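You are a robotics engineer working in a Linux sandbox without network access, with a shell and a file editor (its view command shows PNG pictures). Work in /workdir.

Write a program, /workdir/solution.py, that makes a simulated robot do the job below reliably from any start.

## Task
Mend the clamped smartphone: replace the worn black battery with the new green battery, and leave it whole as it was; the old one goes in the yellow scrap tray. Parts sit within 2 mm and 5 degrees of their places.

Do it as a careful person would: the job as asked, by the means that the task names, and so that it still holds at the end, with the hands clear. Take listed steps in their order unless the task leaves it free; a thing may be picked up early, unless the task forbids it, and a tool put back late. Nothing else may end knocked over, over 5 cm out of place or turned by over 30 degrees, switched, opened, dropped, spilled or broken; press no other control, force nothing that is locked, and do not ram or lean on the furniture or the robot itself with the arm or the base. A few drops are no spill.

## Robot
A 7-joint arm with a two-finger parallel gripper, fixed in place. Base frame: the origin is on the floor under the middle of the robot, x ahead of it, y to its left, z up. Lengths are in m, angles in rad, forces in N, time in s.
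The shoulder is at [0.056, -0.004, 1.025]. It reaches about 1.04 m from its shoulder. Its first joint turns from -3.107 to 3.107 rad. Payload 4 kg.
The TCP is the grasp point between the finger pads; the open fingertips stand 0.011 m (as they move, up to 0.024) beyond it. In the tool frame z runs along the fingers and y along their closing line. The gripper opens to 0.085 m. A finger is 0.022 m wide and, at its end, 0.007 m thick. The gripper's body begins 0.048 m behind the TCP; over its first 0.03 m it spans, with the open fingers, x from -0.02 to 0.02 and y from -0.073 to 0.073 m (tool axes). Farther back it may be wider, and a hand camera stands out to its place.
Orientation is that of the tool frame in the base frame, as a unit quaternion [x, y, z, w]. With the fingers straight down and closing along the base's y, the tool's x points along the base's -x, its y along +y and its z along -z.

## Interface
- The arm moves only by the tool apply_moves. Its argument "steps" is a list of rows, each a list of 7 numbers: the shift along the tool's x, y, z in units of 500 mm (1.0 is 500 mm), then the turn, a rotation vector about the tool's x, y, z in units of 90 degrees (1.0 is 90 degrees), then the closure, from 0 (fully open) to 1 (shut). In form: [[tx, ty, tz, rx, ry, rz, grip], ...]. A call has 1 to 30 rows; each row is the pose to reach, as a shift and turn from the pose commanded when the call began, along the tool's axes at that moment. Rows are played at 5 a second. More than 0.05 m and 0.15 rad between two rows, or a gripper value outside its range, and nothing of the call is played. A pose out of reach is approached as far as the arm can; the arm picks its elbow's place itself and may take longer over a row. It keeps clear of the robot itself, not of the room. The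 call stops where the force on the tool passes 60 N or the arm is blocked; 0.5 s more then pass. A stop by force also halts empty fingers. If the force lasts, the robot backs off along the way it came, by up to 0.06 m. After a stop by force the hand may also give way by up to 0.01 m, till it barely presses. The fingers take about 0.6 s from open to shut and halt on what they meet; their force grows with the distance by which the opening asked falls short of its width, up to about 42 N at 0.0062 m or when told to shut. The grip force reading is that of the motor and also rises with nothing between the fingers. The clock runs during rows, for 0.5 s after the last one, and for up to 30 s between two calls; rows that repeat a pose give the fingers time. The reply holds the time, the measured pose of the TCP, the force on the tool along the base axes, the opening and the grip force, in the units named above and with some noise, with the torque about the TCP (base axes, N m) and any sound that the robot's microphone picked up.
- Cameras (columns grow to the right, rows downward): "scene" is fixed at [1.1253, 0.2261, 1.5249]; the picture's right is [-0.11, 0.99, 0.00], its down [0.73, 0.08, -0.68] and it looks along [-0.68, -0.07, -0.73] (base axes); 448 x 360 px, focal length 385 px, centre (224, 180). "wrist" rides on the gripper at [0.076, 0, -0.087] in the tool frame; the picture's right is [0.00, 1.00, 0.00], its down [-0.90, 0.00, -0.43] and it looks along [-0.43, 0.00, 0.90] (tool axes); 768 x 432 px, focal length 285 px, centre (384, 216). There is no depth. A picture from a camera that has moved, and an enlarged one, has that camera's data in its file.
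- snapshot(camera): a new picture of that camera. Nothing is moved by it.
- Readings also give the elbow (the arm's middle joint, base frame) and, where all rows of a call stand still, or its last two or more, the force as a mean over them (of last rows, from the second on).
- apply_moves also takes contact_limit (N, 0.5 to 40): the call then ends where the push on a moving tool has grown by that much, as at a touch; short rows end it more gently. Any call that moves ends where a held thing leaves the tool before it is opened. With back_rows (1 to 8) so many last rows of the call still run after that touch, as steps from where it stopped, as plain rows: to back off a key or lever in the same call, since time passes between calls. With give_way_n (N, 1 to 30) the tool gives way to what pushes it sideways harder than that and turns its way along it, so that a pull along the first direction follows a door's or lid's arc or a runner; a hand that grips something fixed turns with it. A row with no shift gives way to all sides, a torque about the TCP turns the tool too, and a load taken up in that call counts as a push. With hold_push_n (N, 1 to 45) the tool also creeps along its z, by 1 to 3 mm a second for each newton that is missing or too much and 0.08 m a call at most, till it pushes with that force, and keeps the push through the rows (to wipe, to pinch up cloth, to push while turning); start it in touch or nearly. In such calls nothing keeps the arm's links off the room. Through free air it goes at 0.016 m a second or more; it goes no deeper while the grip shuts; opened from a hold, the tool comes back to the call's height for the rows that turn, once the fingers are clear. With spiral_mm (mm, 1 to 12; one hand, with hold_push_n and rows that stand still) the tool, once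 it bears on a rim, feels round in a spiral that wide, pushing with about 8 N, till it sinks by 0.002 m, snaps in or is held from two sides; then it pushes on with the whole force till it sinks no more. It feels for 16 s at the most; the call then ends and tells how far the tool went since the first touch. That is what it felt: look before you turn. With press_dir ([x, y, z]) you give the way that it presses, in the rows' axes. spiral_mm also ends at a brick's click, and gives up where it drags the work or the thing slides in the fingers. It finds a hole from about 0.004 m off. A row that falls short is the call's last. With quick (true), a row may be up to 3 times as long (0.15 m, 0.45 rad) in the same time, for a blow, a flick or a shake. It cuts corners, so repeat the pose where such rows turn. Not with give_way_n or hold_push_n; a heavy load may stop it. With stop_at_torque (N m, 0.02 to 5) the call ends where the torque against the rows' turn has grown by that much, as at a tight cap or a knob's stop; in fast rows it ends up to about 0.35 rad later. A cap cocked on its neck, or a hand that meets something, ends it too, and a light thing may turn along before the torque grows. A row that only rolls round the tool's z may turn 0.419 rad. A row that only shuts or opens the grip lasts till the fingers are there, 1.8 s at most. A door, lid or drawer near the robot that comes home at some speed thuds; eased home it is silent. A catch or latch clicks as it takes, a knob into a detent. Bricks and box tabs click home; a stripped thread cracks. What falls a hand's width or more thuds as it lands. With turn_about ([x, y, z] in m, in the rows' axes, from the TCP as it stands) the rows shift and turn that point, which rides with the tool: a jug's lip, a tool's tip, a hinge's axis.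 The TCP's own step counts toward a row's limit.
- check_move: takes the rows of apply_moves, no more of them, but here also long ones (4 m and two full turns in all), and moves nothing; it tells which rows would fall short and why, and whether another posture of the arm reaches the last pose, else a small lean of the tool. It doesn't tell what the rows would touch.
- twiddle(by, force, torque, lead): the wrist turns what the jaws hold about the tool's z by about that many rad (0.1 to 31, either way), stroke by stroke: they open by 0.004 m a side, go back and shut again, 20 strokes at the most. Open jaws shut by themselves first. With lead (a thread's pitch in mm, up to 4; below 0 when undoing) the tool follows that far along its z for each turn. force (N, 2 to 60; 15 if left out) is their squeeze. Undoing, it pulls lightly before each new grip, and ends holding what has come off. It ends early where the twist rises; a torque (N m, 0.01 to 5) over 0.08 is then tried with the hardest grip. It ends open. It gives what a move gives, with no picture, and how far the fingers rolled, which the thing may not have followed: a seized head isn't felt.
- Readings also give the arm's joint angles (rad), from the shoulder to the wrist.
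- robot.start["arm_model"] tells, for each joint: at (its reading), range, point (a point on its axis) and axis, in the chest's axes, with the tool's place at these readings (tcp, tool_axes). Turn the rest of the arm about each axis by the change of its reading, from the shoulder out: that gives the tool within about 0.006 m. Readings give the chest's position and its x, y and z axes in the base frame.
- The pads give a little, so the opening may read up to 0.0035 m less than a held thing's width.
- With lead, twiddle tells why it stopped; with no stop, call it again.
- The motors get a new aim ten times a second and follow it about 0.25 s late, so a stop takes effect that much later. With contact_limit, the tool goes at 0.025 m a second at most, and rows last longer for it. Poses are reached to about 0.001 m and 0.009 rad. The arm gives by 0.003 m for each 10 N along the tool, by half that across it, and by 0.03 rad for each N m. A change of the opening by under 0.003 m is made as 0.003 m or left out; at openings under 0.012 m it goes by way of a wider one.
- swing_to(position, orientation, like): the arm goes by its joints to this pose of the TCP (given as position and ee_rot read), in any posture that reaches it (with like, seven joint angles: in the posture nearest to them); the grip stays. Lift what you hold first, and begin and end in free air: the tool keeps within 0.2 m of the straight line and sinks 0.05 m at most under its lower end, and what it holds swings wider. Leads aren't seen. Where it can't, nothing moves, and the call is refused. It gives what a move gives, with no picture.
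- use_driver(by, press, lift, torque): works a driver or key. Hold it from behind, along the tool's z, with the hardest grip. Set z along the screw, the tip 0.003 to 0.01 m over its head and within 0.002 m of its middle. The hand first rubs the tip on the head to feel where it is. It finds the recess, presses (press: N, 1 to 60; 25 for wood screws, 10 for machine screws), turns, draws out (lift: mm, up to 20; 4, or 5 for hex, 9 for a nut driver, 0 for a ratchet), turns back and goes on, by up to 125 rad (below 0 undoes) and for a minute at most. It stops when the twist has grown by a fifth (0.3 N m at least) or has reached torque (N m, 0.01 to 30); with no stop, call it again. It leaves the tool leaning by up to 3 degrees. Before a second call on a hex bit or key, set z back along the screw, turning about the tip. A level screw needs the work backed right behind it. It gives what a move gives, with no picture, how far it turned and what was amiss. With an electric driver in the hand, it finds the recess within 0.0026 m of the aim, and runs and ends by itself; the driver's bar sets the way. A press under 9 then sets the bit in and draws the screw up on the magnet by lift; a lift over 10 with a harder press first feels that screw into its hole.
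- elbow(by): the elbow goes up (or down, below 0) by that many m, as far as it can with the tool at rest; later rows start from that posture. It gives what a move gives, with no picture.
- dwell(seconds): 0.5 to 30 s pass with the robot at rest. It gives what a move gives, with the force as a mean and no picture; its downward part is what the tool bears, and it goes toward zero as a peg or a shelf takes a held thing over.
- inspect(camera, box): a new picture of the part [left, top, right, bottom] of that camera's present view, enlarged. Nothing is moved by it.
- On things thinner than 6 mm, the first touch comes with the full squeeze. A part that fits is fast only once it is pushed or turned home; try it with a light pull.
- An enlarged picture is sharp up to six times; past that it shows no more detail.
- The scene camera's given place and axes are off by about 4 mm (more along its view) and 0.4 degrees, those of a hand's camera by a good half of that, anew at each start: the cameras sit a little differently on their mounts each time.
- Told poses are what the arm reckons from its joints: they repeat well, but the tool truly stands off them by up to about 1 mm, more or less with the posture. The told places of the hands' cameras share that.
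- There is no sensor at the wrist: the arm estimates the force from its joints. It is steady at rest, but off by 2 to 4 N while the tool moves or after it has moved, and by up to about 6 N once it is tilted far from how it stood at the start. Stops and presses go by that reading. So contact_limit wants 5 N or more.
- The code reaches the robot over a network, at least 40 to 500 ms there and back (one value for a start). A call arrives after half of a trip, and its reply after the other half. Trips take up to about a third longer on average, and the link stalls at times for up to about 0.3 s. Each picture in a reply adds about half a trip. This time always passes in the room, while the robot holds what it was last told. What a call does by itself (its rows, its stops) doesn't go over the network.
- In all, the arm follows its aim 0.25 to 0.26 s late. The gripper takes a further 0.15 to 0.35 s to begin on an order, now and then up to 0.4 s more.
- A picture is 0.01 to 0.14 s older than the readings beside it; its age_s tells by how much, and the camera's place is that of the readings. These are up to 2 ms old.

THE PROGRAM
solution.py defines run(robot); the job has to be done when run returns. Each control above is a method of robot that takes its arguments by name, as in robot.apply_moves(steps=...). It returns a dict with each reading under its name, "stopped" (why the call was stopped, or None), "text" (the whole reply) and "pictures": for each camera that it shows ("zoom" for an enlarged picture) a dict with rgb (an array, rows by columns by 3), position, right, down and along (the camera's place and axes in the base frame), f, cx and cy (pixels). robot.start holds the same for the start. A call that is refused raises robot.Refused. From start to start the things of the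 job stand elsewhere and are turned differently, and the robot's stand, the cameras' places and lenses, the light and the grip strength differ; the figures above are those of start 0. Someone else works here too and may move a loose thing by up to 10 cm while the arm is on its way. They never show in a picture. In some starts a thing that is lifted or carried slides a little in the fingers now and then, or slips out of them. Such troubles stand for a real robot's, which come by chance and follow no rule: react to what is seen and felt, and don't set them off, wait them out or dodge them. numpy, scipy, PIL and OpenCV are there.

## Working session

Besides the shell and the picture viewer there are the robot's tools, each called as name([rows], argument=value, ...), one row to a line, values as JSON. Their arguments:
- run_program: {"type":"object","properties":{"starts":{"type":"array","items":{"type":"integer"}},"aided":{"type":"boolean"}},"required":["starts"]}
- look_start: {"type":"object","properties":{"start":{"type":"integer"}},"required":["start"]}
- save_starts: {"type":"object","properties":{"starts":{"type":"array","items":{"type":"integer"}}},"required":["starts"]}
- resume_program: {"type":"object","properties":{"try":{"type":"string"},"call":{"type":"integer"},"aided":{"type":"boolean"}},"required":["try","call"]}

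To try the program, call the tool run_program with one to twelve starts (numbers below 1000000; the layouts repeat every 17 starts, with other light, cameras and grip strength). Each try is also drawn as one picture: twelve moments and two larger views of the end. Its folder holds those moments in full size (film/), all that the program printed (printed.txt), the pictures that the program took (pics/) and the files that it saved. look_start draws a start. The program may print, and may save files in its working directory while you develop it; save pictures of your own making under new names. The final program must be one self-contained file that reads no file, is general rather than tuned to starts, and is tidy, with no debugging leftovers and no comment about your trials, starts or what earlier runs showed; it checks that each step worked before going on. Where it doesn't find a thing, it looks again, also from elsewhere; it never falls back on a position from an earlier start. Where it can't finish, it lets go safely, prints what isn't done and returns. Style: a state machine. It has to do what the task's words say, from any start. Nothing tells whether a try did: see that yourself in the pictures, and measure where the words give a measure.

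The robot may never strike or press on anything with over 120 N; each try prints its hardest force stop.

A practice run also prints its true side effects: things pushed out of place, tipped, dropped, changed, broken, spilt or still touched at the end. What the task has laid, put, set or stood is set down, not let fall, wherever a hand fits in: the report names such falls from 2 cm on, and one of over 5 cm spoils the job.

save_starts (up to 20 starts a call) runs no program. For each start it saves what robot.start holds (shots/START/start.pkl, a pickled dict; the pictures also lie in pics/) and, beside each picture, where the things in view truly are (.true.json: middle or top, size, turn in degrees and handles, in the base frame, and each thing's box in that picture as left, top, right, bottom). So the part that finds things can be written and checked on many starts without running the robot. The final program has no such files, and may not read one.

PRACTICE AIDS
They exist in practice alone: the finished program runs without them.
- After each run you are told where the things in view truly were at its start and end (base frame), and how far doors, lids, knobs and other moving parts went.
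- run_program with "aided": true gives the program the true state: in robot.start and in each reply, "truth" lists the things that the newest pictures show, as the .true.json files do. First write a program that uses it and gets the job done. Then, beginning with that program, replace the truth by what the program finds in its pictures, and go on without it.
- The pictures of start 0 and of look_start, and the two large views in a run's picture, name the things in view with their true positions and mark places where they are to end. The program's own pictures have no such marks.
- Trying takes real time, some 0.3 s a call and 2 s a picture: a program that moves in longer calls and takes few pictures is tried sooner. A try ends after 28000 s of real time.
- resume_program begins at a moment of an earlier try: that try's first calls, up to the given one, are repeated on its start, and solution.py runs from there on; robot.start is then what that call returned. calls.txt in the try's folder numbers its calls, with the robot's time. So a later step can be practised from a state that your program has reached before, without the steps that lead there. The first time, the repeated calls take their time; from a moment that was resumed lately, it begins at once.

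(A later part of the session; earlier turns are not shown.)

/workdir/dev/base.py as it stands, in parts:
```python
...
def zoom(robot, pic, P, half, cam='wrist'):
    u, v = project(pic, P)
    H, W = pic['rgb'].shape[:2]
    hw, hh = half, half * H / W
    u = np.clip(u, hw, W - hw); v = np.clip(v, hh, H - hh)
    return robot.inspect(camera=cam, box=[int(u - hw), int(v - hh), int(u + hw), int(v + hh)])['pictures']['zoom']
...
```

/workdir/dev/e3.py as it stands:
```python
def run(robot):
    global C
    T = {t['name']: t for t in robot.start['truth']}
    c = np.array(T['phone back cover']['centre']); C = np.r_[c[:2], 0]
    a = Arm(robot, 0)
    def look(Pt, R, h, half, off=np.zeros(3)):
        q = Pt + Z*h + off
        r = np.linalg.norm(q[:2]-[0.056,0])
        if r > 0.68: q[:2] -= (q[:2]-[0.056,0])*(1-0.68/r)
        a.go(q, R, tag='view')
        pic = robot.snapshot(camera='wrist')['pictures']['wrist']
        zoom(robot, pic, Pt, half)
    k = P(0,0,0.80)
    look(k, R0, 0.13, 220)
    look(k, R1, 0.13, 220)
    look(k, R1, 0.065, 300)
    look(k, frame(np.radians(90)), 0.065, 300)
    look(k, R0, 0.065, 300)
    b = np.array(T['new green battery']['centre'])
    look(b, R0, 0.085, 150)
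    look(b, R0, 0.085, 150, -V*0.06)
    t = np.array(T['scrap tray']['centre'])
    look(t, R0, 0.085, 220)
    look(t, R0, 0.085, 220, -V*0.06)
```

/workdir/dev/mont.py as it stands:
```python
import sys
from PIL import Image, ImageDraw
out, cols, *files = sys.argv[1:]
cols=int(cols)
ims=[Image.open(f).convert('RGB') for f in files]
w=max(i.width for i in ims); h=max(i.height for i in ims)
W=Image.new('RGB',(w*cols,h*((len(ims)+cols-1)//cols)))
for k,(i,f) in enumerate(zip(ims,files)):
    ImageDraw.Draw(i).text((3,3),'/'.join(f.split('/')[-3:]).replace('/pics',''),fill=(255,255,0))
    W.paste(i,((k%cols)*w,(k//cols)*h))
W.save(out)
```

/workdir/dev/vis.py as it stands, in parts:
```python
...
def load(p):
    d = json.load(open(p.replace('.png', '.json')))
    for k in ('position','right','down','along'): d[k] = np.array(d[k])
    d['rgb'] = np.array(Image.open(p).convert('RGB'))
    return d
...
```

```bash
cd /workdir; python dev/mont.py /tmp/m1.png 2 runs/015_start9/pics/{003,009,015,018,024}_zoom.png runs/015_start9/pics/023_wrist.png runs/015_start14/pics/{015,018}_zoom.png
```

```text
Traceback (most recent call last):
  File "/workdir/dev/mont.py", line 5, in <module>
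    ims=[Image.open(f).convert('RGB') for f in files]
         ~~~~~~~~~~^^^
FileNotFoundError: [Errno 2] No such file or directory: 'runs/015_start9/pics/009_zoom.png'
```

View /tmp/m1.png

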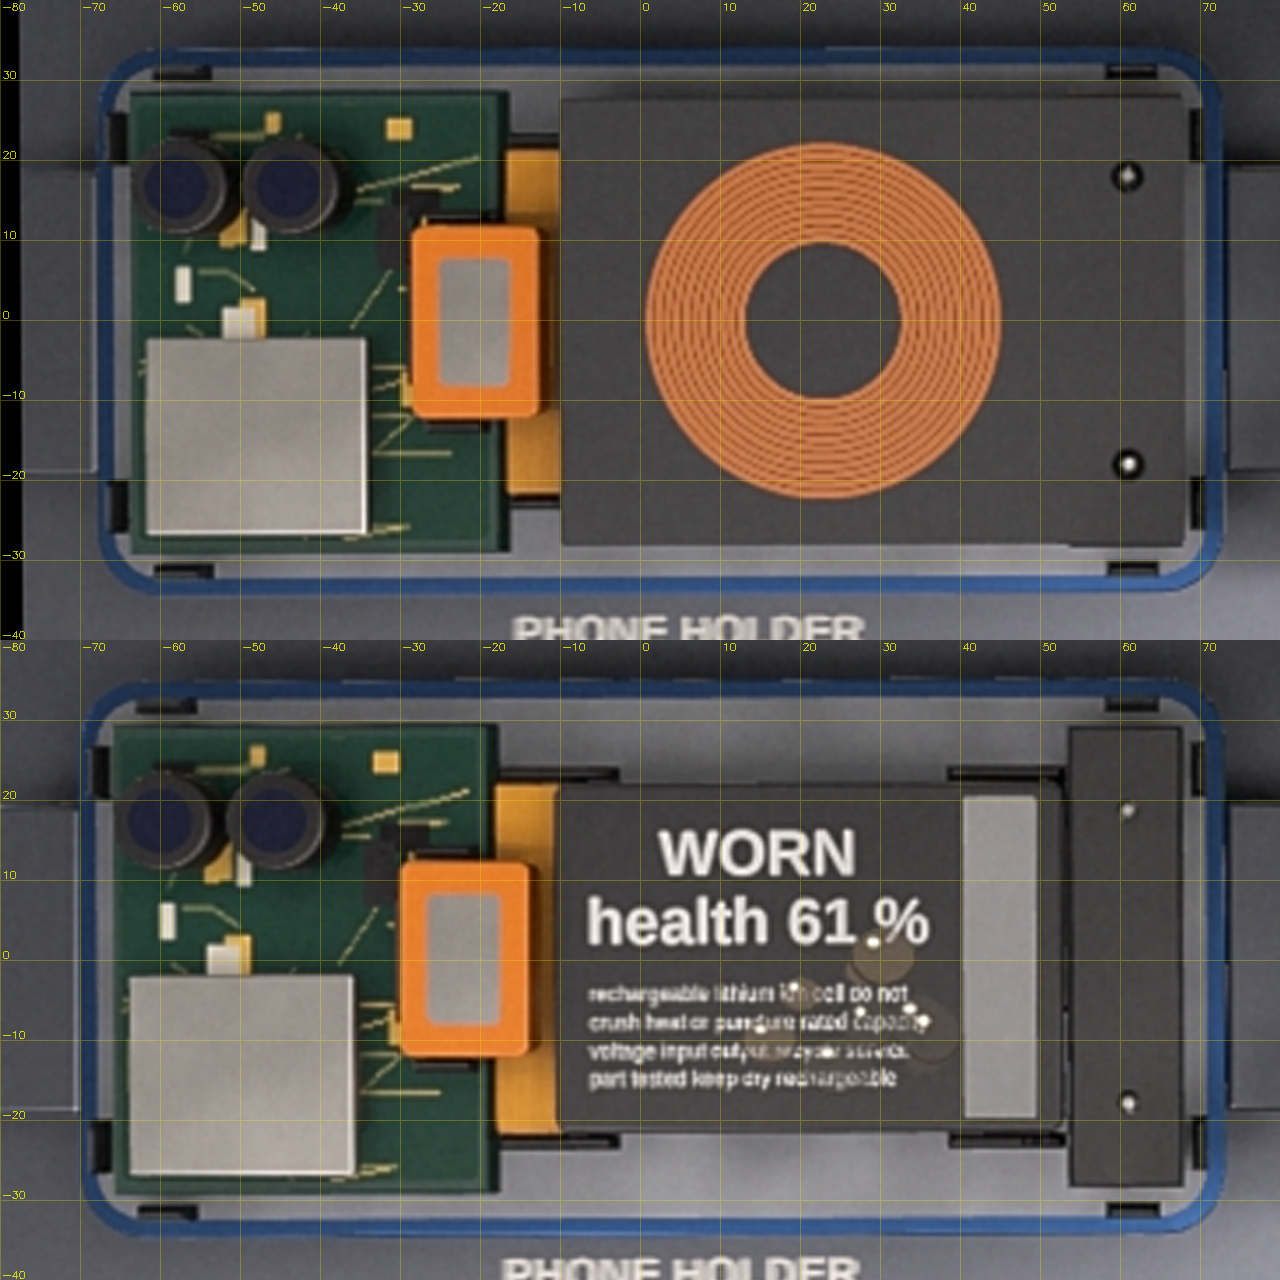

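```bash
cd /workdir; ls runs/015_start9/pics | grep png | tr '\n' ' '; python dev/mont.py /tmp/m1.png 2 runs/015_start9/pics/{003,010,016,019,025}_zoom.png runs/015_start9/pics/024_wrist.png runs/015_start14/pics/{016,019}_zoom.png
```

```text
000_scene.png 000_wrist.png 002_wrist.png 003_zoom.png 007_wrist.png 008_zoom.png 010_wrist.png 011_zoom.png 014_wrist.png 015_zoom.png 017_wrist.png 018_zoom.png 021_wrist.png 022_zoom.png 024_wrist.png 025_zoom.png 028_wrist.png 029_zoom.png 031_wrist.png 032_zoom.png Traceback (most recent call last):
  File "/workdir/dev/mont.py", line 5, in <module>
    ims=[Image.open(f).convert('RGB') for f in files]
         ~~~~~~~~~~^^^
    fp = builtins.open(filename, "rb")
FileNotFoundError: [Errno 2] No such file or directory: 'runs/015_start9/pics/010_zoom.png'
```

```bash
cd /workdir; python dev/mont.py /tmp/m1.png 2 runs/015_start9/pics/{003,011,018,022,029}_zoom.png runs/015_start9/pics/028_wrist.png runs/015_start14/pics/{018,022}_zoom.png && echo ok
```

```text
Traceback (most recent call last):
  File "/workdir/dev/mont.py", line 5, in <module>
    ims=[Image.open(f).convert('RGB') for f in files]
         ~~~~~~~~~~^^^
FileNotFoundError: [Errno 2] No such file or directory: 'runs/015_start14/pics/022_zoom.png'
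```

View /tmp/m1.png

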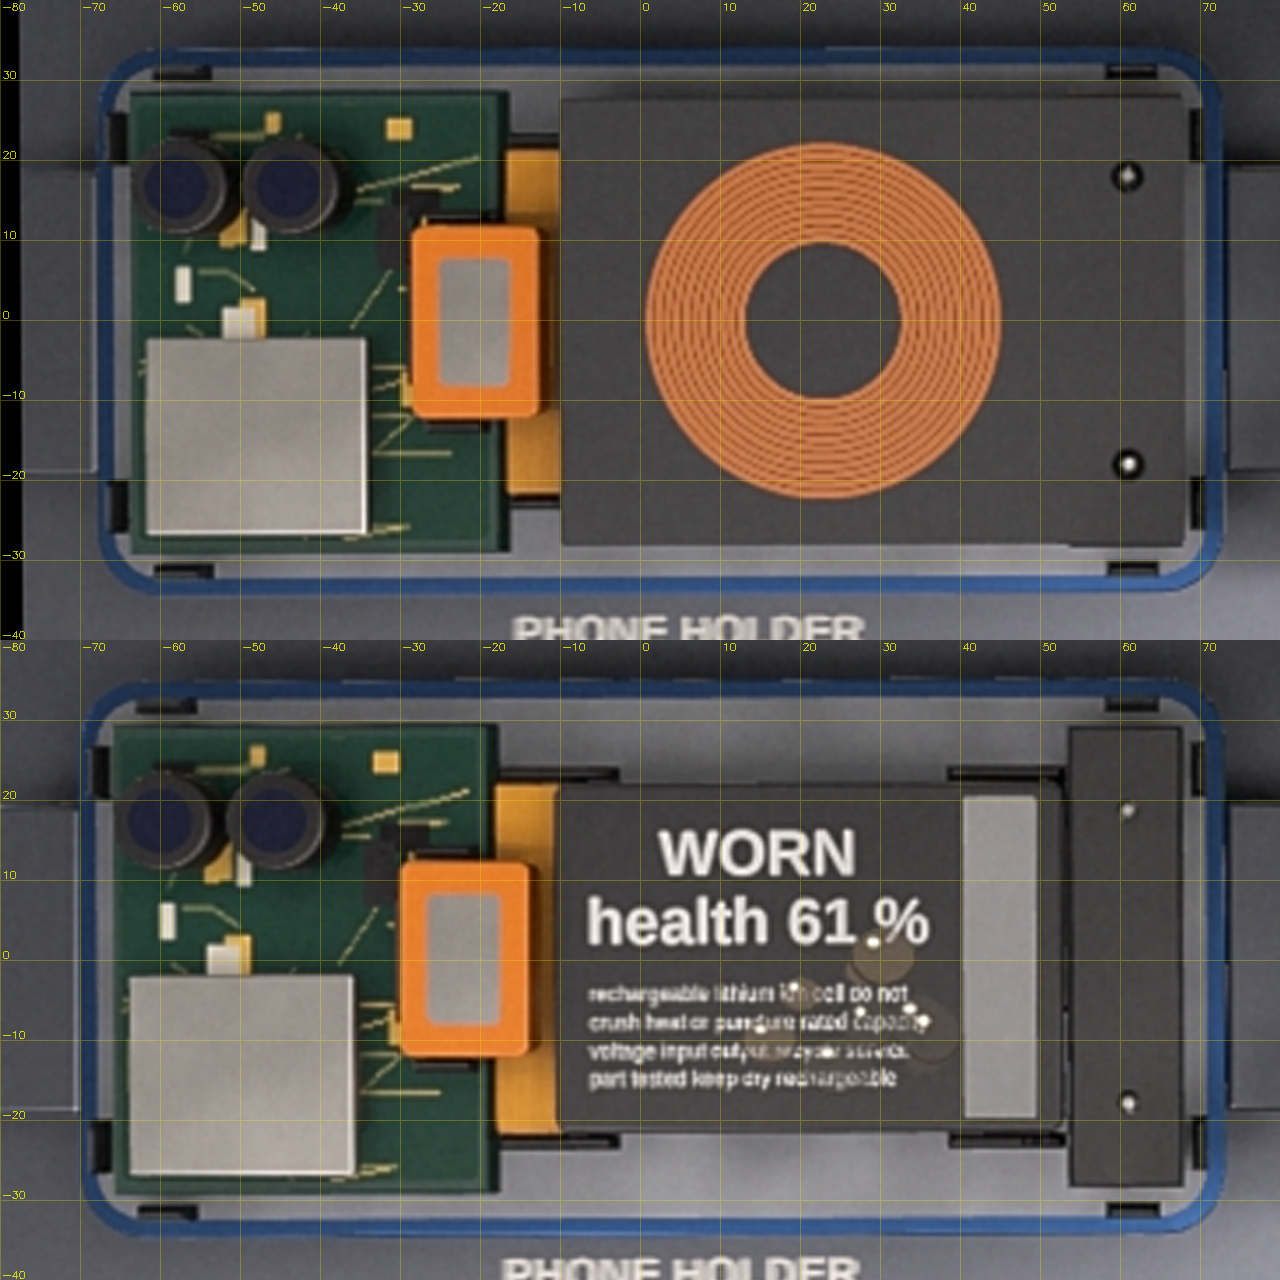

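```bash
cd /workdir; A=(runs/015_start9/pics/*zoom.png); B=(runs/015_start14/pics/*zoom.png); W=(runs/015_start9/pics/*wrist.png); python dev/mont.py /tmp/m4.png 2 ${A[0]} ${A[2]} ${A[4]} ${A[5]} ${A[7]} ${W[8]} ${B[4]} ${B[5]} && echo ok
```

```text
ok
```

View /tmp/m4.png

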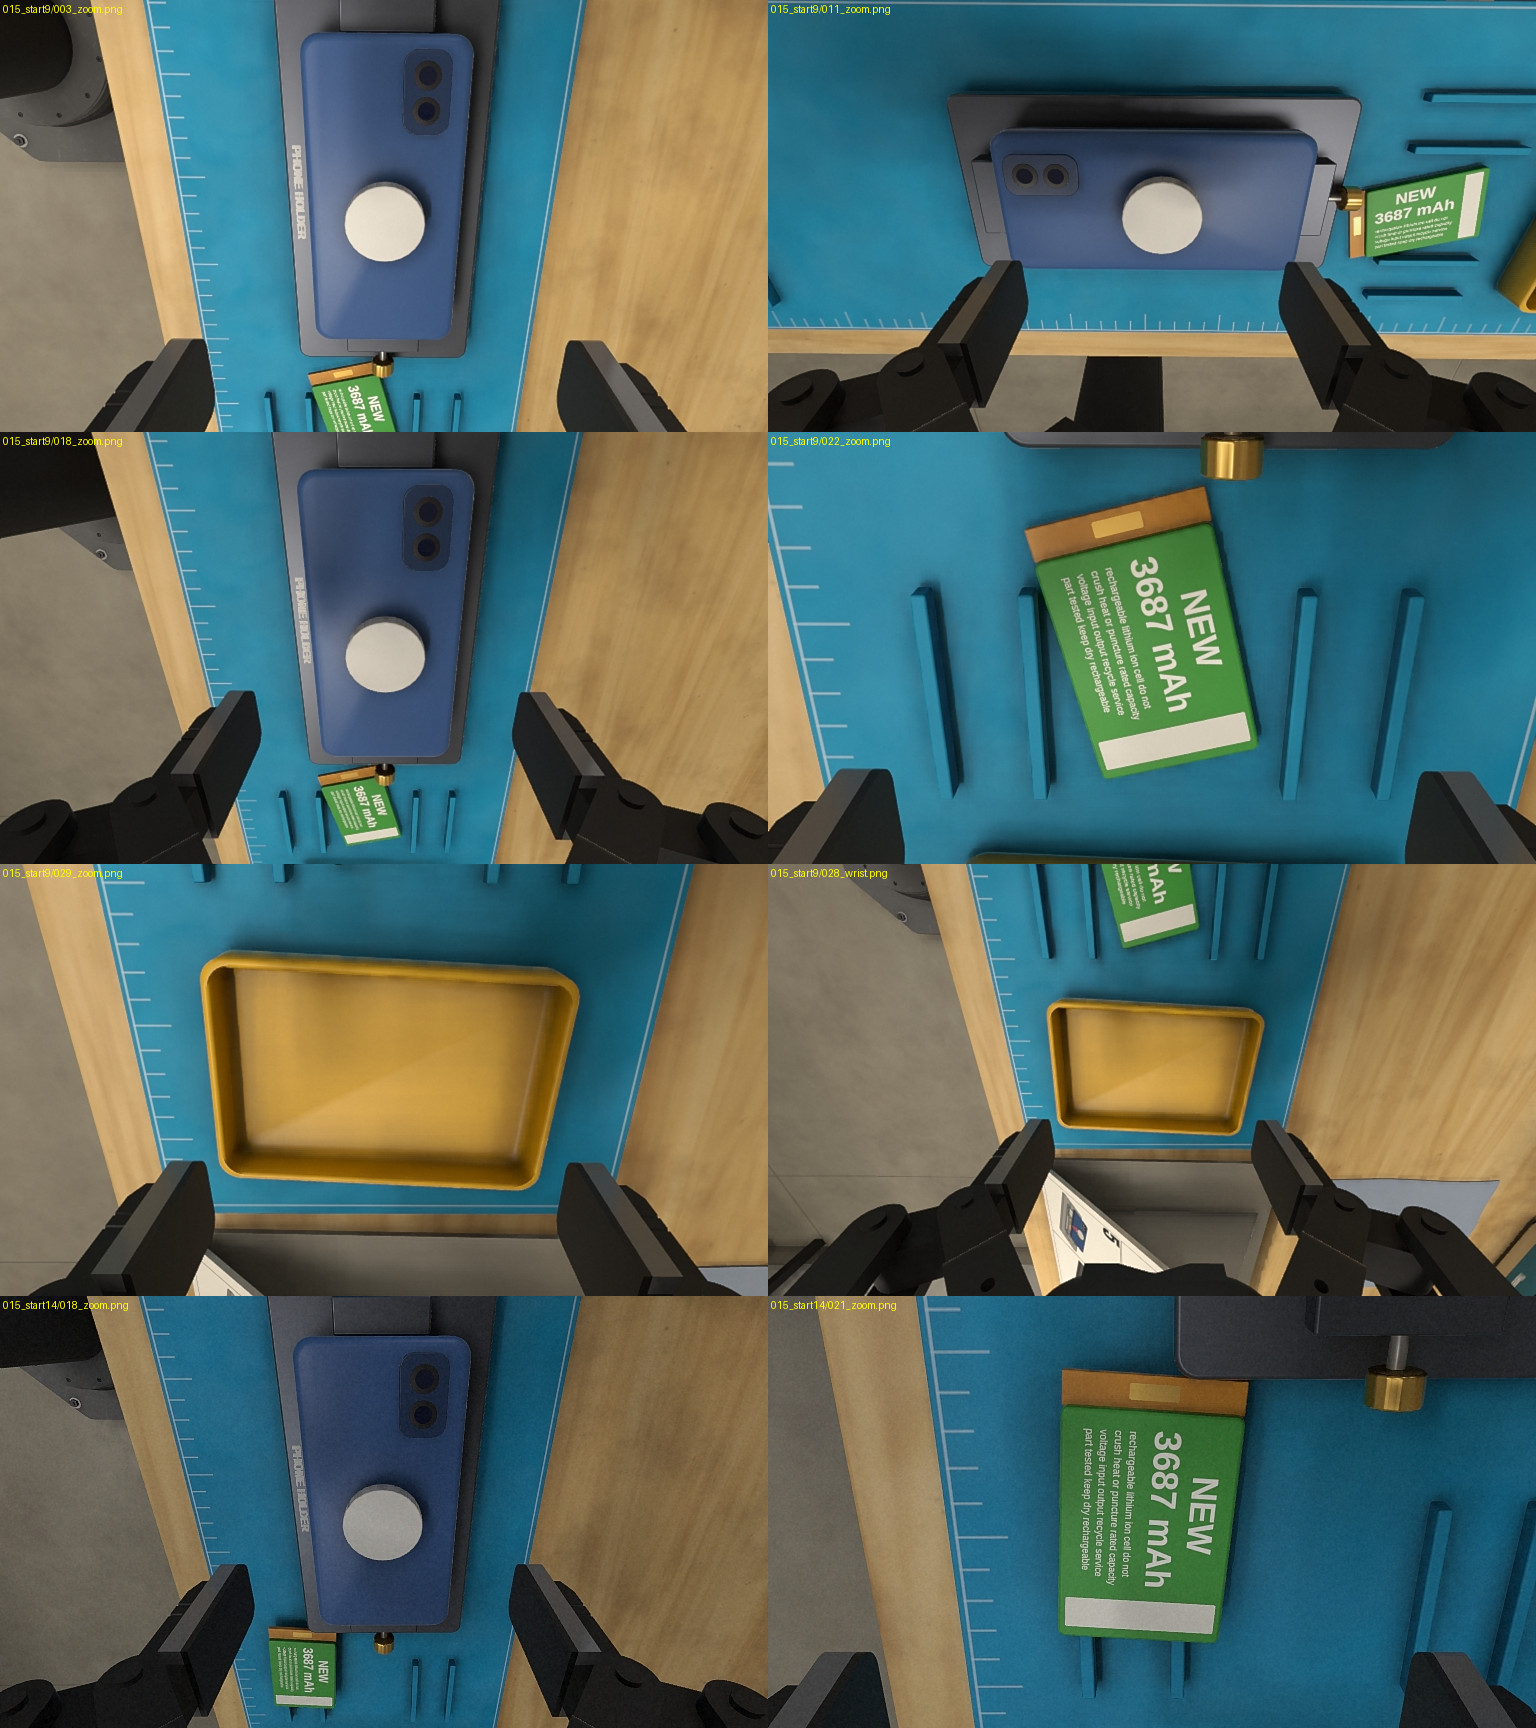

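```bash
mkdir -p /workdir/src; cd /workdir; cat > src/a_geometry.py <<'E'
"""Replace the battery of a clamped smartphone.

Cover, coil plate and connector come off and are laid aside, the worn battery goes to the scrap
tray, then the new battery and the three parts are pressed home in the reverse order.

Lengths are in mm and poses are 4x4 matrices in the base frame, unless a name says otherwise.
"""
from dataclasses import dataclass, field
from enum import Enum, auto
from itertools import product

import cv2
import numpy as np
from scipy.spatial.transform import Rotation

UP = np.array([0.0, 0.0, 1.0])


# ---------------------------------------------------------------- geometry

def pose(position=(0, 0, 0), turn=(0, 0, 0)):
    matrix = np.eye(4)
    matrix[:3, :3] = Rotation.from_rotvec(np.array(turn, float)).as_matrix()
    matrix[:3, 3] = position
    return matrix


def flat(x, y, z, yaw=0.0):
    return pose((x, y, z), (0, 0, yaw))


def moved(matrix, shift):
    return pose(shift) @ matrix


def apply(matrix, points):
    return np.asarray(points, float) @ matrix[:3, :3].T + matrix[:3, 3]


def between(a, b):
    """Pose b as seen from pose a."""
    return np.linalg.solve(a, b)


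def turn_of(matrix):
    return Rotation.from_matrix(matrix[:3, :3]).as_rotvec()


def yaw_of(matrix):
    return np.arctan2(matrix[1, 0], matrix[0, 0])


def tilt_of(matrix):
    return np.arccos(min(1.0, abs(matrix[2, 2])))


def wrap(angle):
    return (angle + np.pi) % (2 * np.pi) - np.pi


def ramp(value, low, high):
    return np.clip((value - low) / (high - low), 0, 1)


def fingertip(width):
    """How far the fingertips stand beyond the TCP at this opening (four-bar linkage)."""
    link = 57.15
    return 10.2 + link * (np.sqrt(1 - (width / 2 / link - 0.087) ** 2) - 0.755)

E
cat > src/b_models.py <<'E'

# ---------------------------------------------------------------- shapes of the things

@dataclass(frozen=True)
class Patch:
    """A rounded rectangle of one colour; its sides keep that colour from top down to foot."""
    colour: str
    x: float
    y: float
    length: float
    width: float
    radius: float
    top: float
    foot: float

    def distance(self, x, y):
        """Signed distance from the outline, negative inside."""
        dx = np.abs(x - self.x) - self.length / 2 + self.radius
        dy = np.abs(y - self.y) - self.width / 2 + self.radius
        outside = np.hypot(np.maximum(dx, 0), np.maximum(dy, 0))
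        return outside + np.minimum(np.maximum(dx, dy), 0) - self.radius

    def outline(self, count):
        """Evenly spaced points of the outline, and their outward normals."""
        angle = np.linspace(0, 2 * np.pi, 360, endpoint=False) + np.pi / 360
        ray = np.stack([np.cos(angle), np.sin(angle)], 1)
        core = np.array([self.length, self.width]) / 2 - self.radius
        line = np.sign(ray) * core + self.radius * ray
        line = np.vstack([line, line[:1]])
        run = np.r_[0, np.cumsum(np.linalg.norm(np.diff(line, axis=0), axis=1))]
        at = (np.arange(count) + 0.5) * run[-1] / count
        points = np.stack([np.interp(at, run, line[:, k]) for k in (0, 1)], 1)
        normals = points - np.clip(points, -core, core)
        return points + (self.x, self.y), normals / np.linalg.norm(normals, axis=1, keepdims=True)


def disc(colour, x, y, diameter, top, foot):
    return Patch(colour, x, y, diameter, diameter, diameter / 2, top, foot)


@dataclass(eq=False)
class Thing:
    """A thing's own frame lies under its middle; x runs along the phone when it is seated."""
    name: str
    size: tuple
    patches: tuple


def battery_patches(body, label):
    return (Patch(body, 4, 0, 64, 44, 1.5, 4.6, 0.8),
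            Patch('orange', -32, 0, 8, 43.6, 0.3, 2.7, 0.0),
            Patch(label, 27.9, 0, 9.2, 40, 0.3, 5.0, 5.0))


COVER = Thing('back cover', (147, 72, 21),
              (Patch('blue', 0, 0, 147, 72, 9, 10, 1), disc('light', 0, 0, 36, 21, 11),
               disc('dark', -59, 17, 12, 12, 12), disc('dark', -45, 17, 12, 12, 12)))
PLATE = Thing('coil plate', (78, 56, 3),
              (Patch('dark', 0, 0, 78, 56, 0.5, 3, 0), disc('orange', -6, 0, 44.3, 3.2, 3.2),
               disc('plain', -6, 0, 19.5, 3.2, 3.2)))
CONNECTOR = Thing('connector', (16, 24, 4.4),
                  (Patch('orange', 0, 0, 16, 24, 1.5, 4.0, 0.5), Patch('plain', 0, 0, 9, 16, 0.8, 4.4, 4.4)))
WORN = Thing('worn battery', (72, 44, 5), battery_patches('dark', 'light'))
FRESH = Thing('new battery', (72, 44, 5), battery_patches('green', 'light'))
TRAY = Thing('scrap tray', (85, 125, 20), (Patch('yellow', 0, 0, 85, 125, 8, 19, 1),))

E
cat > src/c_vision.py <<'E'

# ---------------------------------------------------------------- seeing

HUES = {'orange': (0, 14, 34, 44, 0.35, 0.55), 'yellow': (24, 33, 54, 68, 0.45, 0.6),
        'green': (70, 95, 145, 170, 0.15, 0.35), 'blue': (203, 213, 240, 260, 0.12, 0.3)}


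def likeness(rgb, colour):
    """How well each pixel fits a named colour, from 0 to 1."""
    hue, saturation, value = np.moveaxis(cv2.cvtColor(rgb, cv2.COLOR_RGB2HSV), -1, 0)
    saturation = saturation * value / (value + 15)
    if colour in HUES:
        a, b, c, d, pale, full = HUES[colour]
        return ramp(hue, a, b) * ramp(hue, d, c) * ramp(saturation, pale, full)
    plain = ramp(saturation, 0.42, 0.2)
    if colour == 'light':
        return plain * ramp(value, 70, 150)
    return plain * ramp(value, 150, 70) if colour == 'dark' else plain


class View:
    """A picture with its camera. `mount` is the correction of the camera's told pose."""

    def __init__(self, picture, mount=None, tool=None, opening=0.0):
        self.rgb = np.asarray(picture['rgb'], np.float32)
        self.focal = picture['f']
        self.centre = np.array([picture['cx'], picture['cy']])
        axes = np.stack([picture[key] for key in ('right', 'down', 'along')], 1)
        self.told = pose(1000 * np.array(picture['position']), Rotation.from_matrix(axes).as_rotvec())
        self.camera = self.told if mount is None else self.told @ mount
        self.tool, self.opening = tool, opening

    def project(self, points):
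        local = apply(np.linalg.inv(self.camera), points)
        return self.centre + self.focal * local[..., :2] / np.maximum(local[..., 2:], 1)

    def pixel_size(self, point):
        return max(apply(np.linalg.inv(self.camera), point)[2], 1) / self.focal

    def sample(self, points, spacing):
        """Colours at a grid of points, smoothed to suit their spacing."""
        blur = 0.4 * spacing / self.pixel_size(points.reshape(-1, 3).mean(0))
        rgb = cv2.GaussianBlur(self.rgb, (0, 0), blur) if blur > 0.5 else self.rgb
        pixels = (self.project(points) - 0.5).astype(np.float32)
        return cv2.remap(rgb, pixels, None, cv2.INTER_LINEAR, borderMode=cv2.BORDER_REPLICATE)

    def shows(self, points):
        """Which points are in the picture and not behind the hand."""
        pixels = self.project(points)
        seen = ((pixels > 2) & (pixels < np.array(self.rgb.shape[1::-1]) - 2)).all(-1)
        if self.tool is None:
            return seen
        to_tool = np.linalg.inv(self.tool)
        eye = apply(to_tool, self.camera[:3, 3])
        ray = apply(to_tool, points) - eye
        for x in (13, 0, -13):
            share = np.minimum((eye[0] - x) / np.maximum(-ray[..., 0], 1e-6), 1)
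            px, py, pz = np.moveaxis(eye + share[..., None] * ray, -1, 0)
            span = self.opening / 2 + 10 + 1.1 * (fingertip(self.opening) - pz)
            finger = (pz < fingertip(self.opening) + 2) & (abs(py) > self.opening / 2 - 1.5) & (abs(py) < span)
            seen &= ~((px < 13.5) & (finger | (pz < -32)))
        return seen


def candidates(thing, view, centre, reach, count=2):
    """Likely poses of a thing lying level at the height of `centre`, within `reach` of it."""
    cell = max(0.9, max(thing.size) / 55)
    half = np.hypot(*thing.size[:2]) / 2 + 4 * cell
    axis = np.arange(-round((reach + half) / cell), round((reach + half) / cell) + 1) * cell
    grid = np.stack([*np.meshgrid(axis, axis), np.zeros((len(axis),) * 2)], -1) + centre
    maps = []
    for patch in thing.patches:
        points = grid + UP * patch.top
        maps.append((likeness(view.sample(points, cell), patch.colour) * view.shows(points)).astype(np.float32))
    margin = round(half / cell)
    kx, ky = np.meshgrid(*[np.arange(-margin, margin + 1) * cell] * 2)
    found = []
    for yaw in np.radians(np.arange(0, 360, 7.5)):
        x, y = kx * np.cos(yaw) + ky * np.sin(yaw), ky * np.cos(yaw) - kx * np.sin(yaw)
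        distances = [patch.distance(x, y) for patch in thing.patches]
        score = 1.0
        for k, distance in enumerate(distances):
            inside = (distance < 0) & np.all([later > 0 for later in distances[k + 1:]], axis=0)
            around = (distance > 0) & (distance < 3 * cell)
            kernel = (inside / inside.sum() - 0.6 * around / around.sum()).astype(np.float32)
            score = score * (0.05 + np.maximum(cv2.matchTemplate(maps[k], kernel, cv2.TM_CCORR), 0))
        row, column = np.unravel_index(score.argmax(), score.shape)
        found.append((score.max() ** (1 / len(maps)), flat(*grid[row + margin, column + margin], yaw)))
    best = []
    for score, place in sorted(found, key=lambda entry: -entry[0]):
        if score > 0.25 and not any(alike(place, other, 10, 0.5) for other in best):
            best.append(place)
    return best[:count]


def alike(a, b, distance, angle):
    gap = between(a, b)
    return np.linalg.norm(gap[:3, 3]) < distance and np.linalg.norm(turn_of(gap)) < angle


def find_edges(thing, place, view, reach):
    """Search across each outline of a thing at `place` for the edge of its colour.

    Gives the model points, the planes through the camera that hold the edges found (in the
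    camera's axes), and the number of points that were in view.
    """
    side, steps = 3, 8
    step = max(reach / steps, 0.7 * view.pixel_size(place[:3, 3]))
    offsets = np.arange(-steps - side, steps + side + 1) * step
    eye = apply(np.linalg.inv(place), view.camera[:3, 3])
    points, planes, shown = [], [], 0
    for patch in thing.patches:
        xy, normal = patch.outline(int(14 + (patch.length + patch.width) / 2))
        facing = ((eye[:2] - xy) * normal).sum(1) > 0
        point = np.c_[xy, np.where(facing, patch.foot, patch.top)]
        across = np.c_[normal, np.zeros(len(xy))] @ place[:3, :3].T
        along = np.cross(place[:3, 2], across)
        line = apply(place, point)[:, None] + offsets[:, None] * across[:, None]
        strip = view.sample(np.concatenate([line + shift * along[:, None] for shift in (-0.6, 0, 0.6)], 1), step)
        profile = strip.reshape(len(xy), 3, -1, 3).mean(1)
        windows = np.lib.stride_tricks.sliding_window_view(likeness(profile, patch.colour), 2 * side + 1, 1)
        drop = windows[..., :side].mean(-1) - windows[..., -side:].mean(-1)
        middle = offsets[side:-side]
        best = (drop * (1 - 0.3 * (middle / middle[-1]) ** 2) * (abs(middle) < reach + step)).argmax(1)
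        rows = np.arange(len(xy))
        colours = profile[rows[:, None], best[:, None] + np.arange(2 * side + 1)]
        contrast = colours[:, 0] - colours[:, -1]
        share = np.einsum('nkc,nc->nk', colours - colours[:, -1:], contrast)
        share = np.clip(share / ((contrast ** 2).sum(1, keepdims=True) + 1e-6), 0, 1)
        edge = line[rows, best] + ((share.sum(1) - 0.5) * step)[:, None] * across
        plane = np.cross(edge - view.camera[:3, 3], along) @ view.camera[:3, :3]
        seen = view.shows(apply(place, point)) & view.shows(edge)
        good = seen & (drop[rows, best] > 0.2)
        points.append(point[good])
        planes.append(plane[good] / np.linalg.norm(plane[good], axis=1, keepdims=True))
        shown += seen.sum()
    return np.vstack(points), np.vstack(planes), shown


def fit(thing, guess, views, slack, reach=4.0, mount_slack=None):
    """Fit a thing's outlines to the views, starting from `guess`.

    `slack` is how far the pose may be off in each of its six ways (mm, rad). With `mount_slack`
    the camera's mount is fitted too. Gives the pose, the share of the outline in view that was
    matched, and the further correction of the mount.
    """
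    spread = np.array([*slack, *(mount_slack or ())], float)
    state = np.zeros(len(spread))
    cameras = [view.camera for view in views]

    def unpack(x):
        return guess @ pose(x[:3], x[3:6]), pose(x[6:9], x[9:]) if mount_slack else np.eye(4)

    def misfit(x):
        place, mount = unpack(x)
        return np.concatenate([(apply(between(camera @ mount, place), points) * planes).sum(1)
                               for camera, (points, planes, _) in zip(cameras, edges)])

    for scope in (reach, reach, reach / 2, 1.5, 1.0, 0.8):
        edges = [find_edges(thing, unpack(state)[0], view, scope) for view in views]
        for _ in range(4):
            error = misfit(state)
            slope = np.stack([(misfit(state + 1e-4 * unit) - error) / 1e-4 for unit in np.eye(len(state))], 1)
            weight = 4 / (1 + (error / (0.3 * scope)) ** 2) ** 2
            normal = slope.T @ (weight[:, None] * slope) + np.diag(spread ** -2)
            state -= np.linalg.solve(normal, slope.T @ (weight * error) + state / spread ** 2)
        for view, camera in zip(views, cameras):
            view.camera = camera @ unpack(state)[1]
    blur = max(0.4, 0.6 * views[0].pixel_size(guess[:3, 3]))
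    quality = (abs(misfit(state)) < blur).sum() / max(40, sum(shown for *_, shown in edges))
    place, mount = unpack(state)
    return place, quality, mount

E
cat > dev/vt.py <<'E'
import json, glob, sys, time
import numpy as np
from PIL import Image
exec(''.join(open(f'/workdir/src/{n}.py').read() for n in ('a_geometry','b_models','c_vision')))
np.set_printoptions(suppress=True, precision=2, linewidth=170)
CAM = np.eye(4); CAM[:3,:3] = np.stack([[0,1,0],[-np.cos(0.4454),0,-np.sin(0.4454)],[-np.sin(0.4454),0,np.cos(0.4454)]],1); CAM[:3,3]=(76,0,-87)
def loadv(p, mount=None, opening=85):
    d = json.load(open(p.replace('.png', '.json'))); d['rgb'] = np.array(Image.open(p).convert('RGB'))
    v = View(d, mount)
    if 'scene' not in p: v.tool = v.told @ np.linalg.inv(CAM); v.opening = opening
    return v
def truth(s, key):
    for f in ('scene','wrist'):
        for t in json.load(open(f'/workdir/shots/{s}/pics/000_{f}.true.json'))['things']:
            if key in t['name']: return t
def station(s):
    c = np.array(truth(s,'back cover')['centre'])*1000
    u = round((c[0]-c[1])/np.sqrt(2)/5)*5; v = round((c[0]+c[1])/np.sqrt(2)/5)*5
    return flat((u+v)/np.sqrt(2), (v-u)/np.sqrt(2), 762, -np.pi/4)
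def rel(S, T):
    g = between(S, T); return np.r_[g[:3,3], np.degrees(turn_of(g))]
def draw(view, thing, place, scope=0.8):
    im = view.rgb.astype(np.uint8).copy()
    im = cv2.resize(im, None, fx=2, fy=2, interpolation=cv2.INTER_CUBIC)
    pts, pl, n = find_edges(thing, place, view, scope)
    e = (apply(between(view.camera, place), pts)*pl).sum(1)
    for q, r in zip(view.project(apply(place, pts)), e):
        cv2.circle(im, tuple(np.round((q*2-0.5)*16).astype(int)), 24, (0,255,0) if abs(r)<0.2 else (255,255,0) if abs(r)<0.4 else (255,0,0), -1, cv2.LINE_AA, 4)
    return im
def crop(im, view, place, thing, size=500):
    c = view.project(apply(place, [[sx*thing.size[0]/2, sy*thing.size[1]/2, z] for sx in (-1,1) for sy in (-1,1) for z in (0,thing.size[2])]))*2
    lo = np.maximum(c.min(0)-25,0).astype(int); hi = (c.max(0)+25).astype(int)
    im = im[lo[1]:hi[1], lo[0]:hi[0]]; k = size/max(im.shape[:2])
    im = cv2.resize(im, None, fx=k, fy=k, interpolation=cv2.INTER_AREA); o = np.zeros((size,size,3),np.uint8); o[:im.shape[0],:im.shape[1]] = im[:size,:size]
    return o
def sheet(ims, out, cols=3):
    while len(ims)%cols: ims.append(ims[0]*0)
    Image.fromarray(np.vstack([np.hstack(ims[i:i+cols]) for i in range(0,len(ims),cols)])).save(out)
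E
cat > /tmp/t1.py <<'E'
exec(open('/workdir/dev/vt.py').read())
ims=[]
for s in (0,9,13,14,4):
    S = station(s)
    z = sorted(glob.glob(f'/workdir/runs/015_start{s}/pics/*zoom.png'))
    views = [loadv(p) for p in z[:5]]
    t=time.time()
    c = candidates(COVER, loadv(f'/workdir/shots/{s}/pics/000_scene.png'), np.array([500,300,786.]), 500)
    print('scene', [rel(S,x) for x in c], time.time()-t)
    t=time.time()
    T,q,M = fit(COVER, S@flat(1,1,24), views, (10,10,0.05,0.0005,0.0005,0.1), reach=5, mount_slack=(3,3,3,0.005,0.005,0.005))
    print(s, rel(S,T), q, rel(np.eye(4),M), time.time()-t)
    if s in(0,9,14): ims += [crop(draw(v,COVER,T),v,T,COVER) for v in (views[2],views[4])]
sheet(ims,'/tmp/m1.png')
E
python /tmp/t1.py
```

```text
scene [array([-2.76,  5.25, 24.  ,  0.  , -0.  , -0.  ]), array([  1.02,   5.25,  24.  ,   0.  ,  -0.  , -45.  ])] 0.4291825294494629
0 [ 0.03  0.62 24.    0.    0.    0.4 ] 0.573225516621743 [ 1.18 -0.54 -5.75 -0.28  0.13  0.05] 0.21479034423828125
scene [array([  7.72,   5.25,  24.  ,   0.  ,  -0.  , -45.  ]), array([  3.94,  20.37,  24.  ,   0.  ,  -0.  , -15.  ])] 0.4022200107574463
9 [ 0.41 -0.42 24.    0.   -0.   -0.38] 0.5058400718778078 [-1.29  1.31 -3.56 -0.4   0.18  0.11] 0.20544791221618652
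scene [array([-2.76, -3.17, 24.  ,  0.  , -0.  , -0.  ]), array([  1.02,   0.61,  24.  ,   0.  ,  -0.  , -37.5 ])] 0.38895225524902344
13 [ 0.28  0.01 24.    0.   -0.    0.09] 0.5481548154815482 [  0.53   2.51 -10.4   -0.16  -0.03  -0.03] 0.22023510932922363
scene [array([  6.85,   8.17,  24.  ,   0.  ,  -0.  , -30.  ]), array([  3.07,  19.51,  24.  ,   0.  ,  -0.  , -15.  ])] 0.4138460159301758
14 [ 0.84  0.57 24.    0.    0.    0.21] 0.5277777777777778 [ 1.92 -0.24 -1.84 -0.31 -0.12 -0.08] 0.232252836227417
scene [array([-7.57,  3.36, 24.  ,  0.  , -0.  , -0.  ]), array([-11.35,  -7.98,  24.  ,   0.  ,  -0.  , -15.  ])] 0.41996169090270996
4 [ 0.04  0.58 24.    0.   -0.   -0.34] 0.5506726457399103 [ 0.87 -0.9  -0.62 -0.48  0.19  0.08] 0.22644615173339844
```

View /tmp/m1.png

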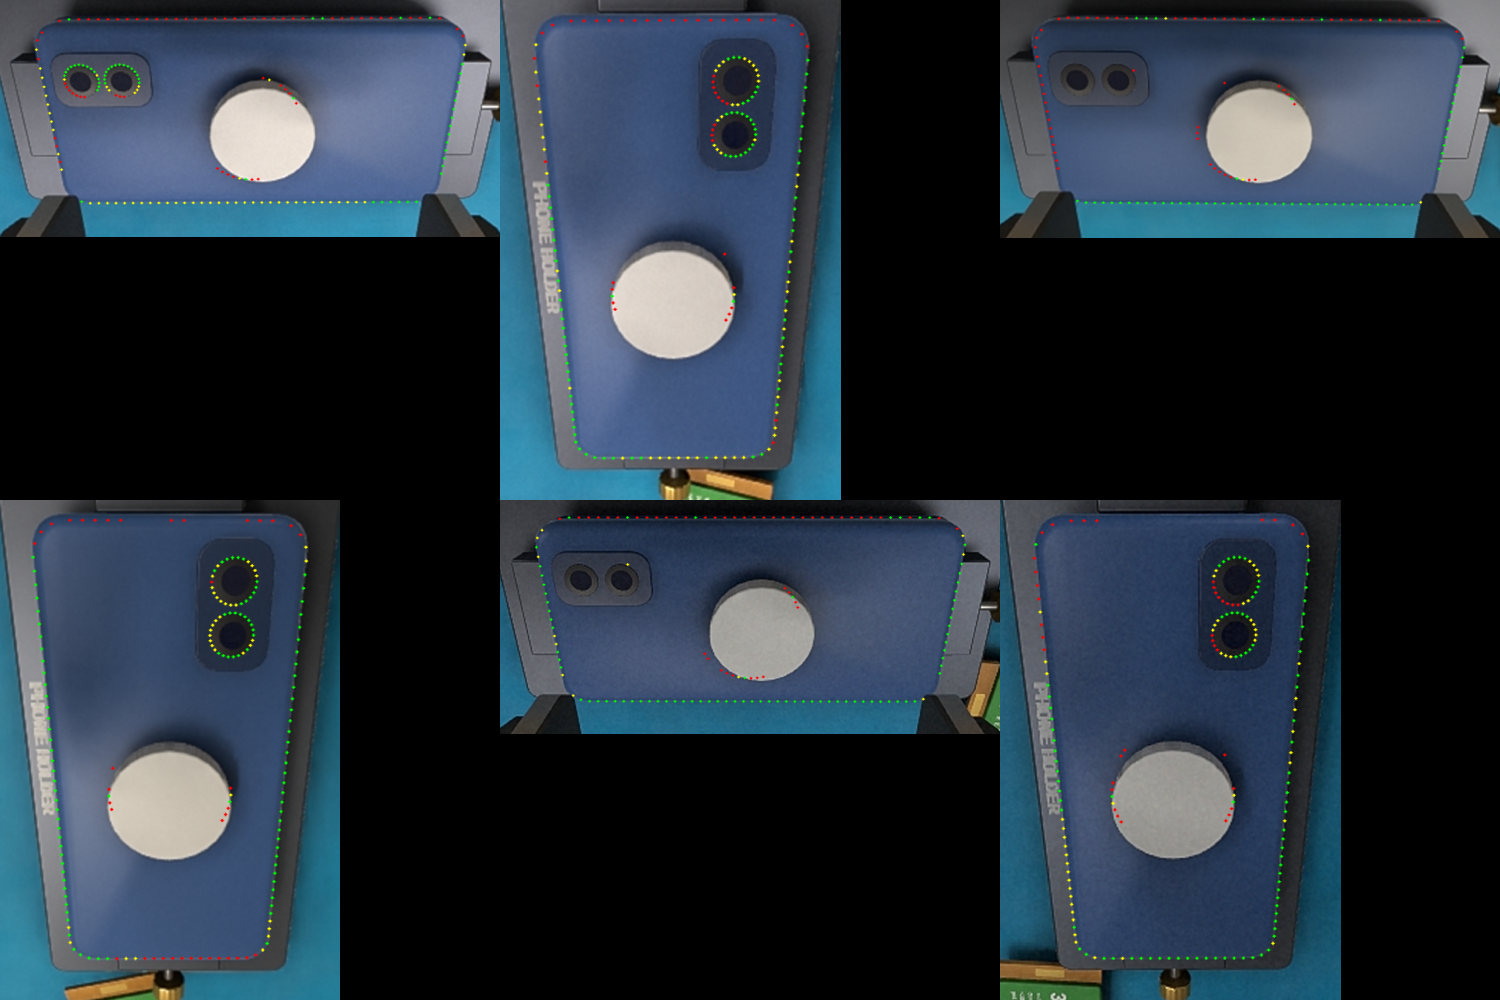

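```bash
cd /workdir; cat > dev/refine.py <<'E'
exec(open('/workdir/dev/vt.py').read())
from dataclasses import replace
from scipy.optimize import least_squares
def refine(thing, groups, free, scopes=(4,3,2,1.5,1,0.8,0.8), verbose=True):
    """groups: list of dict(views, place, slack, mount_slack or None). free: list of (patch, attr or tuple of attrs)"""
    pat = list(thing.patches)
    counts = [int(14 + (p.length + p.width) / 2) for p in pat]
    def build(x):
        ps = list(pat0)
        for (k, attrs), d in zip(free, x):
            for kk in (k if isinstance(k, tuple) else (k,)):
                if attrs == 'dia': ps[kk] = replace(ps[kk], length=ps[kk].length+d, width=ps[kk].width+d, radius=ps[kk].radius+d/2)
                elif attrs == 'z': ps[kk] = replace(ps[kk], top=ps[kk].top+d, foot=ps[kk].foot+d)
                else: ps[kk] = replace(ps[kk], **{attrs: max(0.05,getattr(ps[kk], attrs)+d) if attrs=='radius' else getattr(ps[kk], attrs)+d})
        return ps
    nf = len(free); pat0 = list(pat)
    sig = np.r_[[3.0]*nf, np.concatenate([np.r_[g['slack'], g.get('mount_slack') or (1e-6,)*6] for g in groups])]
    x = np.zeros(len(sig))
    cams = [[v.camera.copy() for v in g['views']] for g in groups]
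    def gp(x, i):
        y = x[nf+12*i: nf+12*i+12]; return groups[i]['place'] @ pose(y[:3], y[3:6]), pose(y[6:9], y[9:])
    for scope in scopes:
        ps = build(x); obs = []
        for i, g in enumerate(groups):
            T, M = gp(x, i)
            for v, c in zip(g['views'], cams[i]):
                v.camera = c @ M
                for k, p in enumerate(ps):
                    pts, pl, n = find_edges(Thing('', thing.size, (p,)), T, v, scope)
                    if not len(pts): continue
                    cnt = int(14 + (p.length + p.width) / 2)
                    xy, nn = p.outline(cnt)
                    idx = np.argmin(((pts[:,None,:2]-xy[None])**2).sum(-1), 1)
                    eye = apply(np.linalg.inv(T), v.camera[:3,3])
                    facing = ((eye[:2]-xy)*nn).sum(1)[idx] > 0
                    obs.append((i, c, k, cnt, idx, facing, pl, n))
        def res(x):
            ps = build(x); outl = {}; G = [gp(x,i) for i in range(len(groups))]; r = []
            for i, c, k, cnt, idx, facing, pl, n in obs:
                if (k,cnt) not in outl: outl[k,cnt] = ps[k].outline(cnt)[0]
                P = np.c_[outl[k,cnt][idx], np.where(facing, ps[k].foot, ps[k].top)]
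                r.append((apply(between(c @ G[i][1], G[i][0]), P)*pl).sum(1))
            return r
        act = np.where(sig > 1e-5)[0]
        for it in range(3):
            e = np.concatenate(res(x))
            J = np.stack([(np.concatenate(res(x+1e-4*np.eye(len(x))[j]))-e)/1e-4 for j in act], 1)
            w = 9/(1+(e/(0.3*scope))**2)**2
            x[act] -= np.linalg.solve(J.T@(w[:,None]*J)+np.diag(sig[act]**-2), J.T@(w*e)+x[act]/sig[act]**2)
    ps = build(x); r = res(x)
    for k, p in enumerate(ps):
        e = np.concatenate([a for a, o in zip(r, obs) if o[2]==k] or [np.zeros(0)]); n = sum(o[7] for o in obs if o[2]==k)
        print(p.colour, np.round([p.x,p.y,p.length,p.width,p.radius,p.top,p.foot],2), 'n', len(e), '/', n, 'med|e| %.3f'%np.median(abs(e)), 'in %.2f'%((abs(e)<0.3).sum()/max(n,1)))
    out = [gp(x,i) for i in range(len(groups))]
    return Thing(thing.name, thing.size, tuple(ps)), out
E
cat > /tmp/t2.py <<'E'
exec(open('/workdir/dev/refine.py').read())
import pickle
th = Thing('c',(147,72,21),(Patch('blue',0,0,147,72,9,10,4), disc('light',0,0,35,21,21), disc('dark',-59,17,12,12,12), disc('dark',-45,17,12,12,12)))
groups=[]; SS=(0,9,13,14,4)
for s in SS:
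    z = sorted(glob.glob(f'/workdir/runs/015_start{s}/pics/*zoom.png'))
    groups.append(dict(views=[loadv(p) for p in z[:5]], place=station(s)@flat(0,0,24), slack=(2,2,1e-6,1e-6,1e-6,0.02), mount_slack=(3,3,3,.005,.005,.005)))
free=[(0,a) for a in ('length','width','radius','top','foot')]+[(1,'dia')]+[(2,'x'),(3,'x'),((2,3),'y'),((2,3),'dia'),((2,3),'z')]
th2,out = refine(th,groups,free)
ims=[]
for s,g,(T,M) in zip(SS,groups,out):
    print(s, rel(station(s),T), rel(np.eye(4),M))
    if s in(0,9,14): ims += [crop(draw(v,th2,T),v,T,th2) for v in (g['views'][2],g['views'][4])]
sheet(ims,'/tmp/m1.png')
pickle.dump({s:M for s,(T,M) in zip(SS,out)}, open('/workdir/dev/mounts.pkl','wb'))
E
python /tmp/t2.py
```

```text
blue [  0.     0.   146.68  71.23   8.46   0.6   -6.85] n 3040 / 3040 med|e| 0.117 in 0.77
light [ 0.    0.   33.85 33.85 16.92 21.   21.  ] n 727 / 1175 med|e| 0.492 in 0.27
dark [-57.93  16.86  11.67  11.67   5.83   5.05   5.05] n 472 / 500 med|e| 0.070 in 0.92
dark [-43.94  16.86  11.67  11.67   5.83   5.05   5.05] n 472 / 525 med|e| 0.063 in 0.88
0 [-0.4   0.2  24.    0.   -0.    0.25] [ 0.68 -2.75  4.46  0.1   0.16  0.09]
9 [-0.21 -0.6  24.    0.   -0.   -0.39] [-1.29 -1.62  6.95 -0.13  0.14  0.09]
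13 [-0.17 -0.38 24.    0.   -0.    0.06] [-0.1  -0.18  0.32  0.12  0.05  0.  ]
14 [ 0.41 -0.05 24.    0.   -0.    0.15] [ 1.   -2.5   8.28  0.03 -0.04 -0.04]
4 [-0.35  0.05 24.    0.   -0.   -0.24] [ 0.24 -3.33  9.53 -0.17  0.23  0.09]
```

```bash
cd /workdir; sed -i "s/disc('light',0,0,35,21,21)/disc('light',3,0,35,21,21)/; s/\[(1,'dia')\]/[(1,'dia'),(1,'x'),(1,'y')]/" /tmp/t2.py; python /tmp/t2.py
```

```text
blue [  0.     0.   146.63  71.23   8.41   7.87   0.91] n 3006 / 3006 med|e| 0.126 in 0.76
light [ 3.96 -0.11 35.6  35.6  17.8  21.   21.  ] n 1216 / 1225 med|e| 0.070 in 0.96
dark [-57.92  16.87  11.67  11.67   5.83  12.23  12.23] n 471 / 500 med|e| 0.068 in 0.93
dark [-43.92  16.87  11.67  11.67   5.83  12.23  12.23] n 471 / 525 med|e| 0.061 in 0.89
0 [-0.39  0.2  24.    0.   -0.    0.25] [ 0.76  0.4  -2.05  0.1   0.14  0.09]
9 [-0.17 -0.61 24.    0.   -0.   -0.39] [-1.23  1.59  0.48 -0.11  0.13  0.09]
13 [-0.29 -0.35 24.    0.   -0.    0.09] [ 0.13  2.93 -6.45  0.14  0.   -0.05]
14 [ 0.37  0.01 24.    0.   -0.    0.16] [ 1.08  0.72  1.68  0.08 -0.04 -0.05]
4 [-0.33  0.12 24.    0.   -0.   -0.22] [ 0.16 -0.05  3.01 -0.12  0.27  0.11]
```

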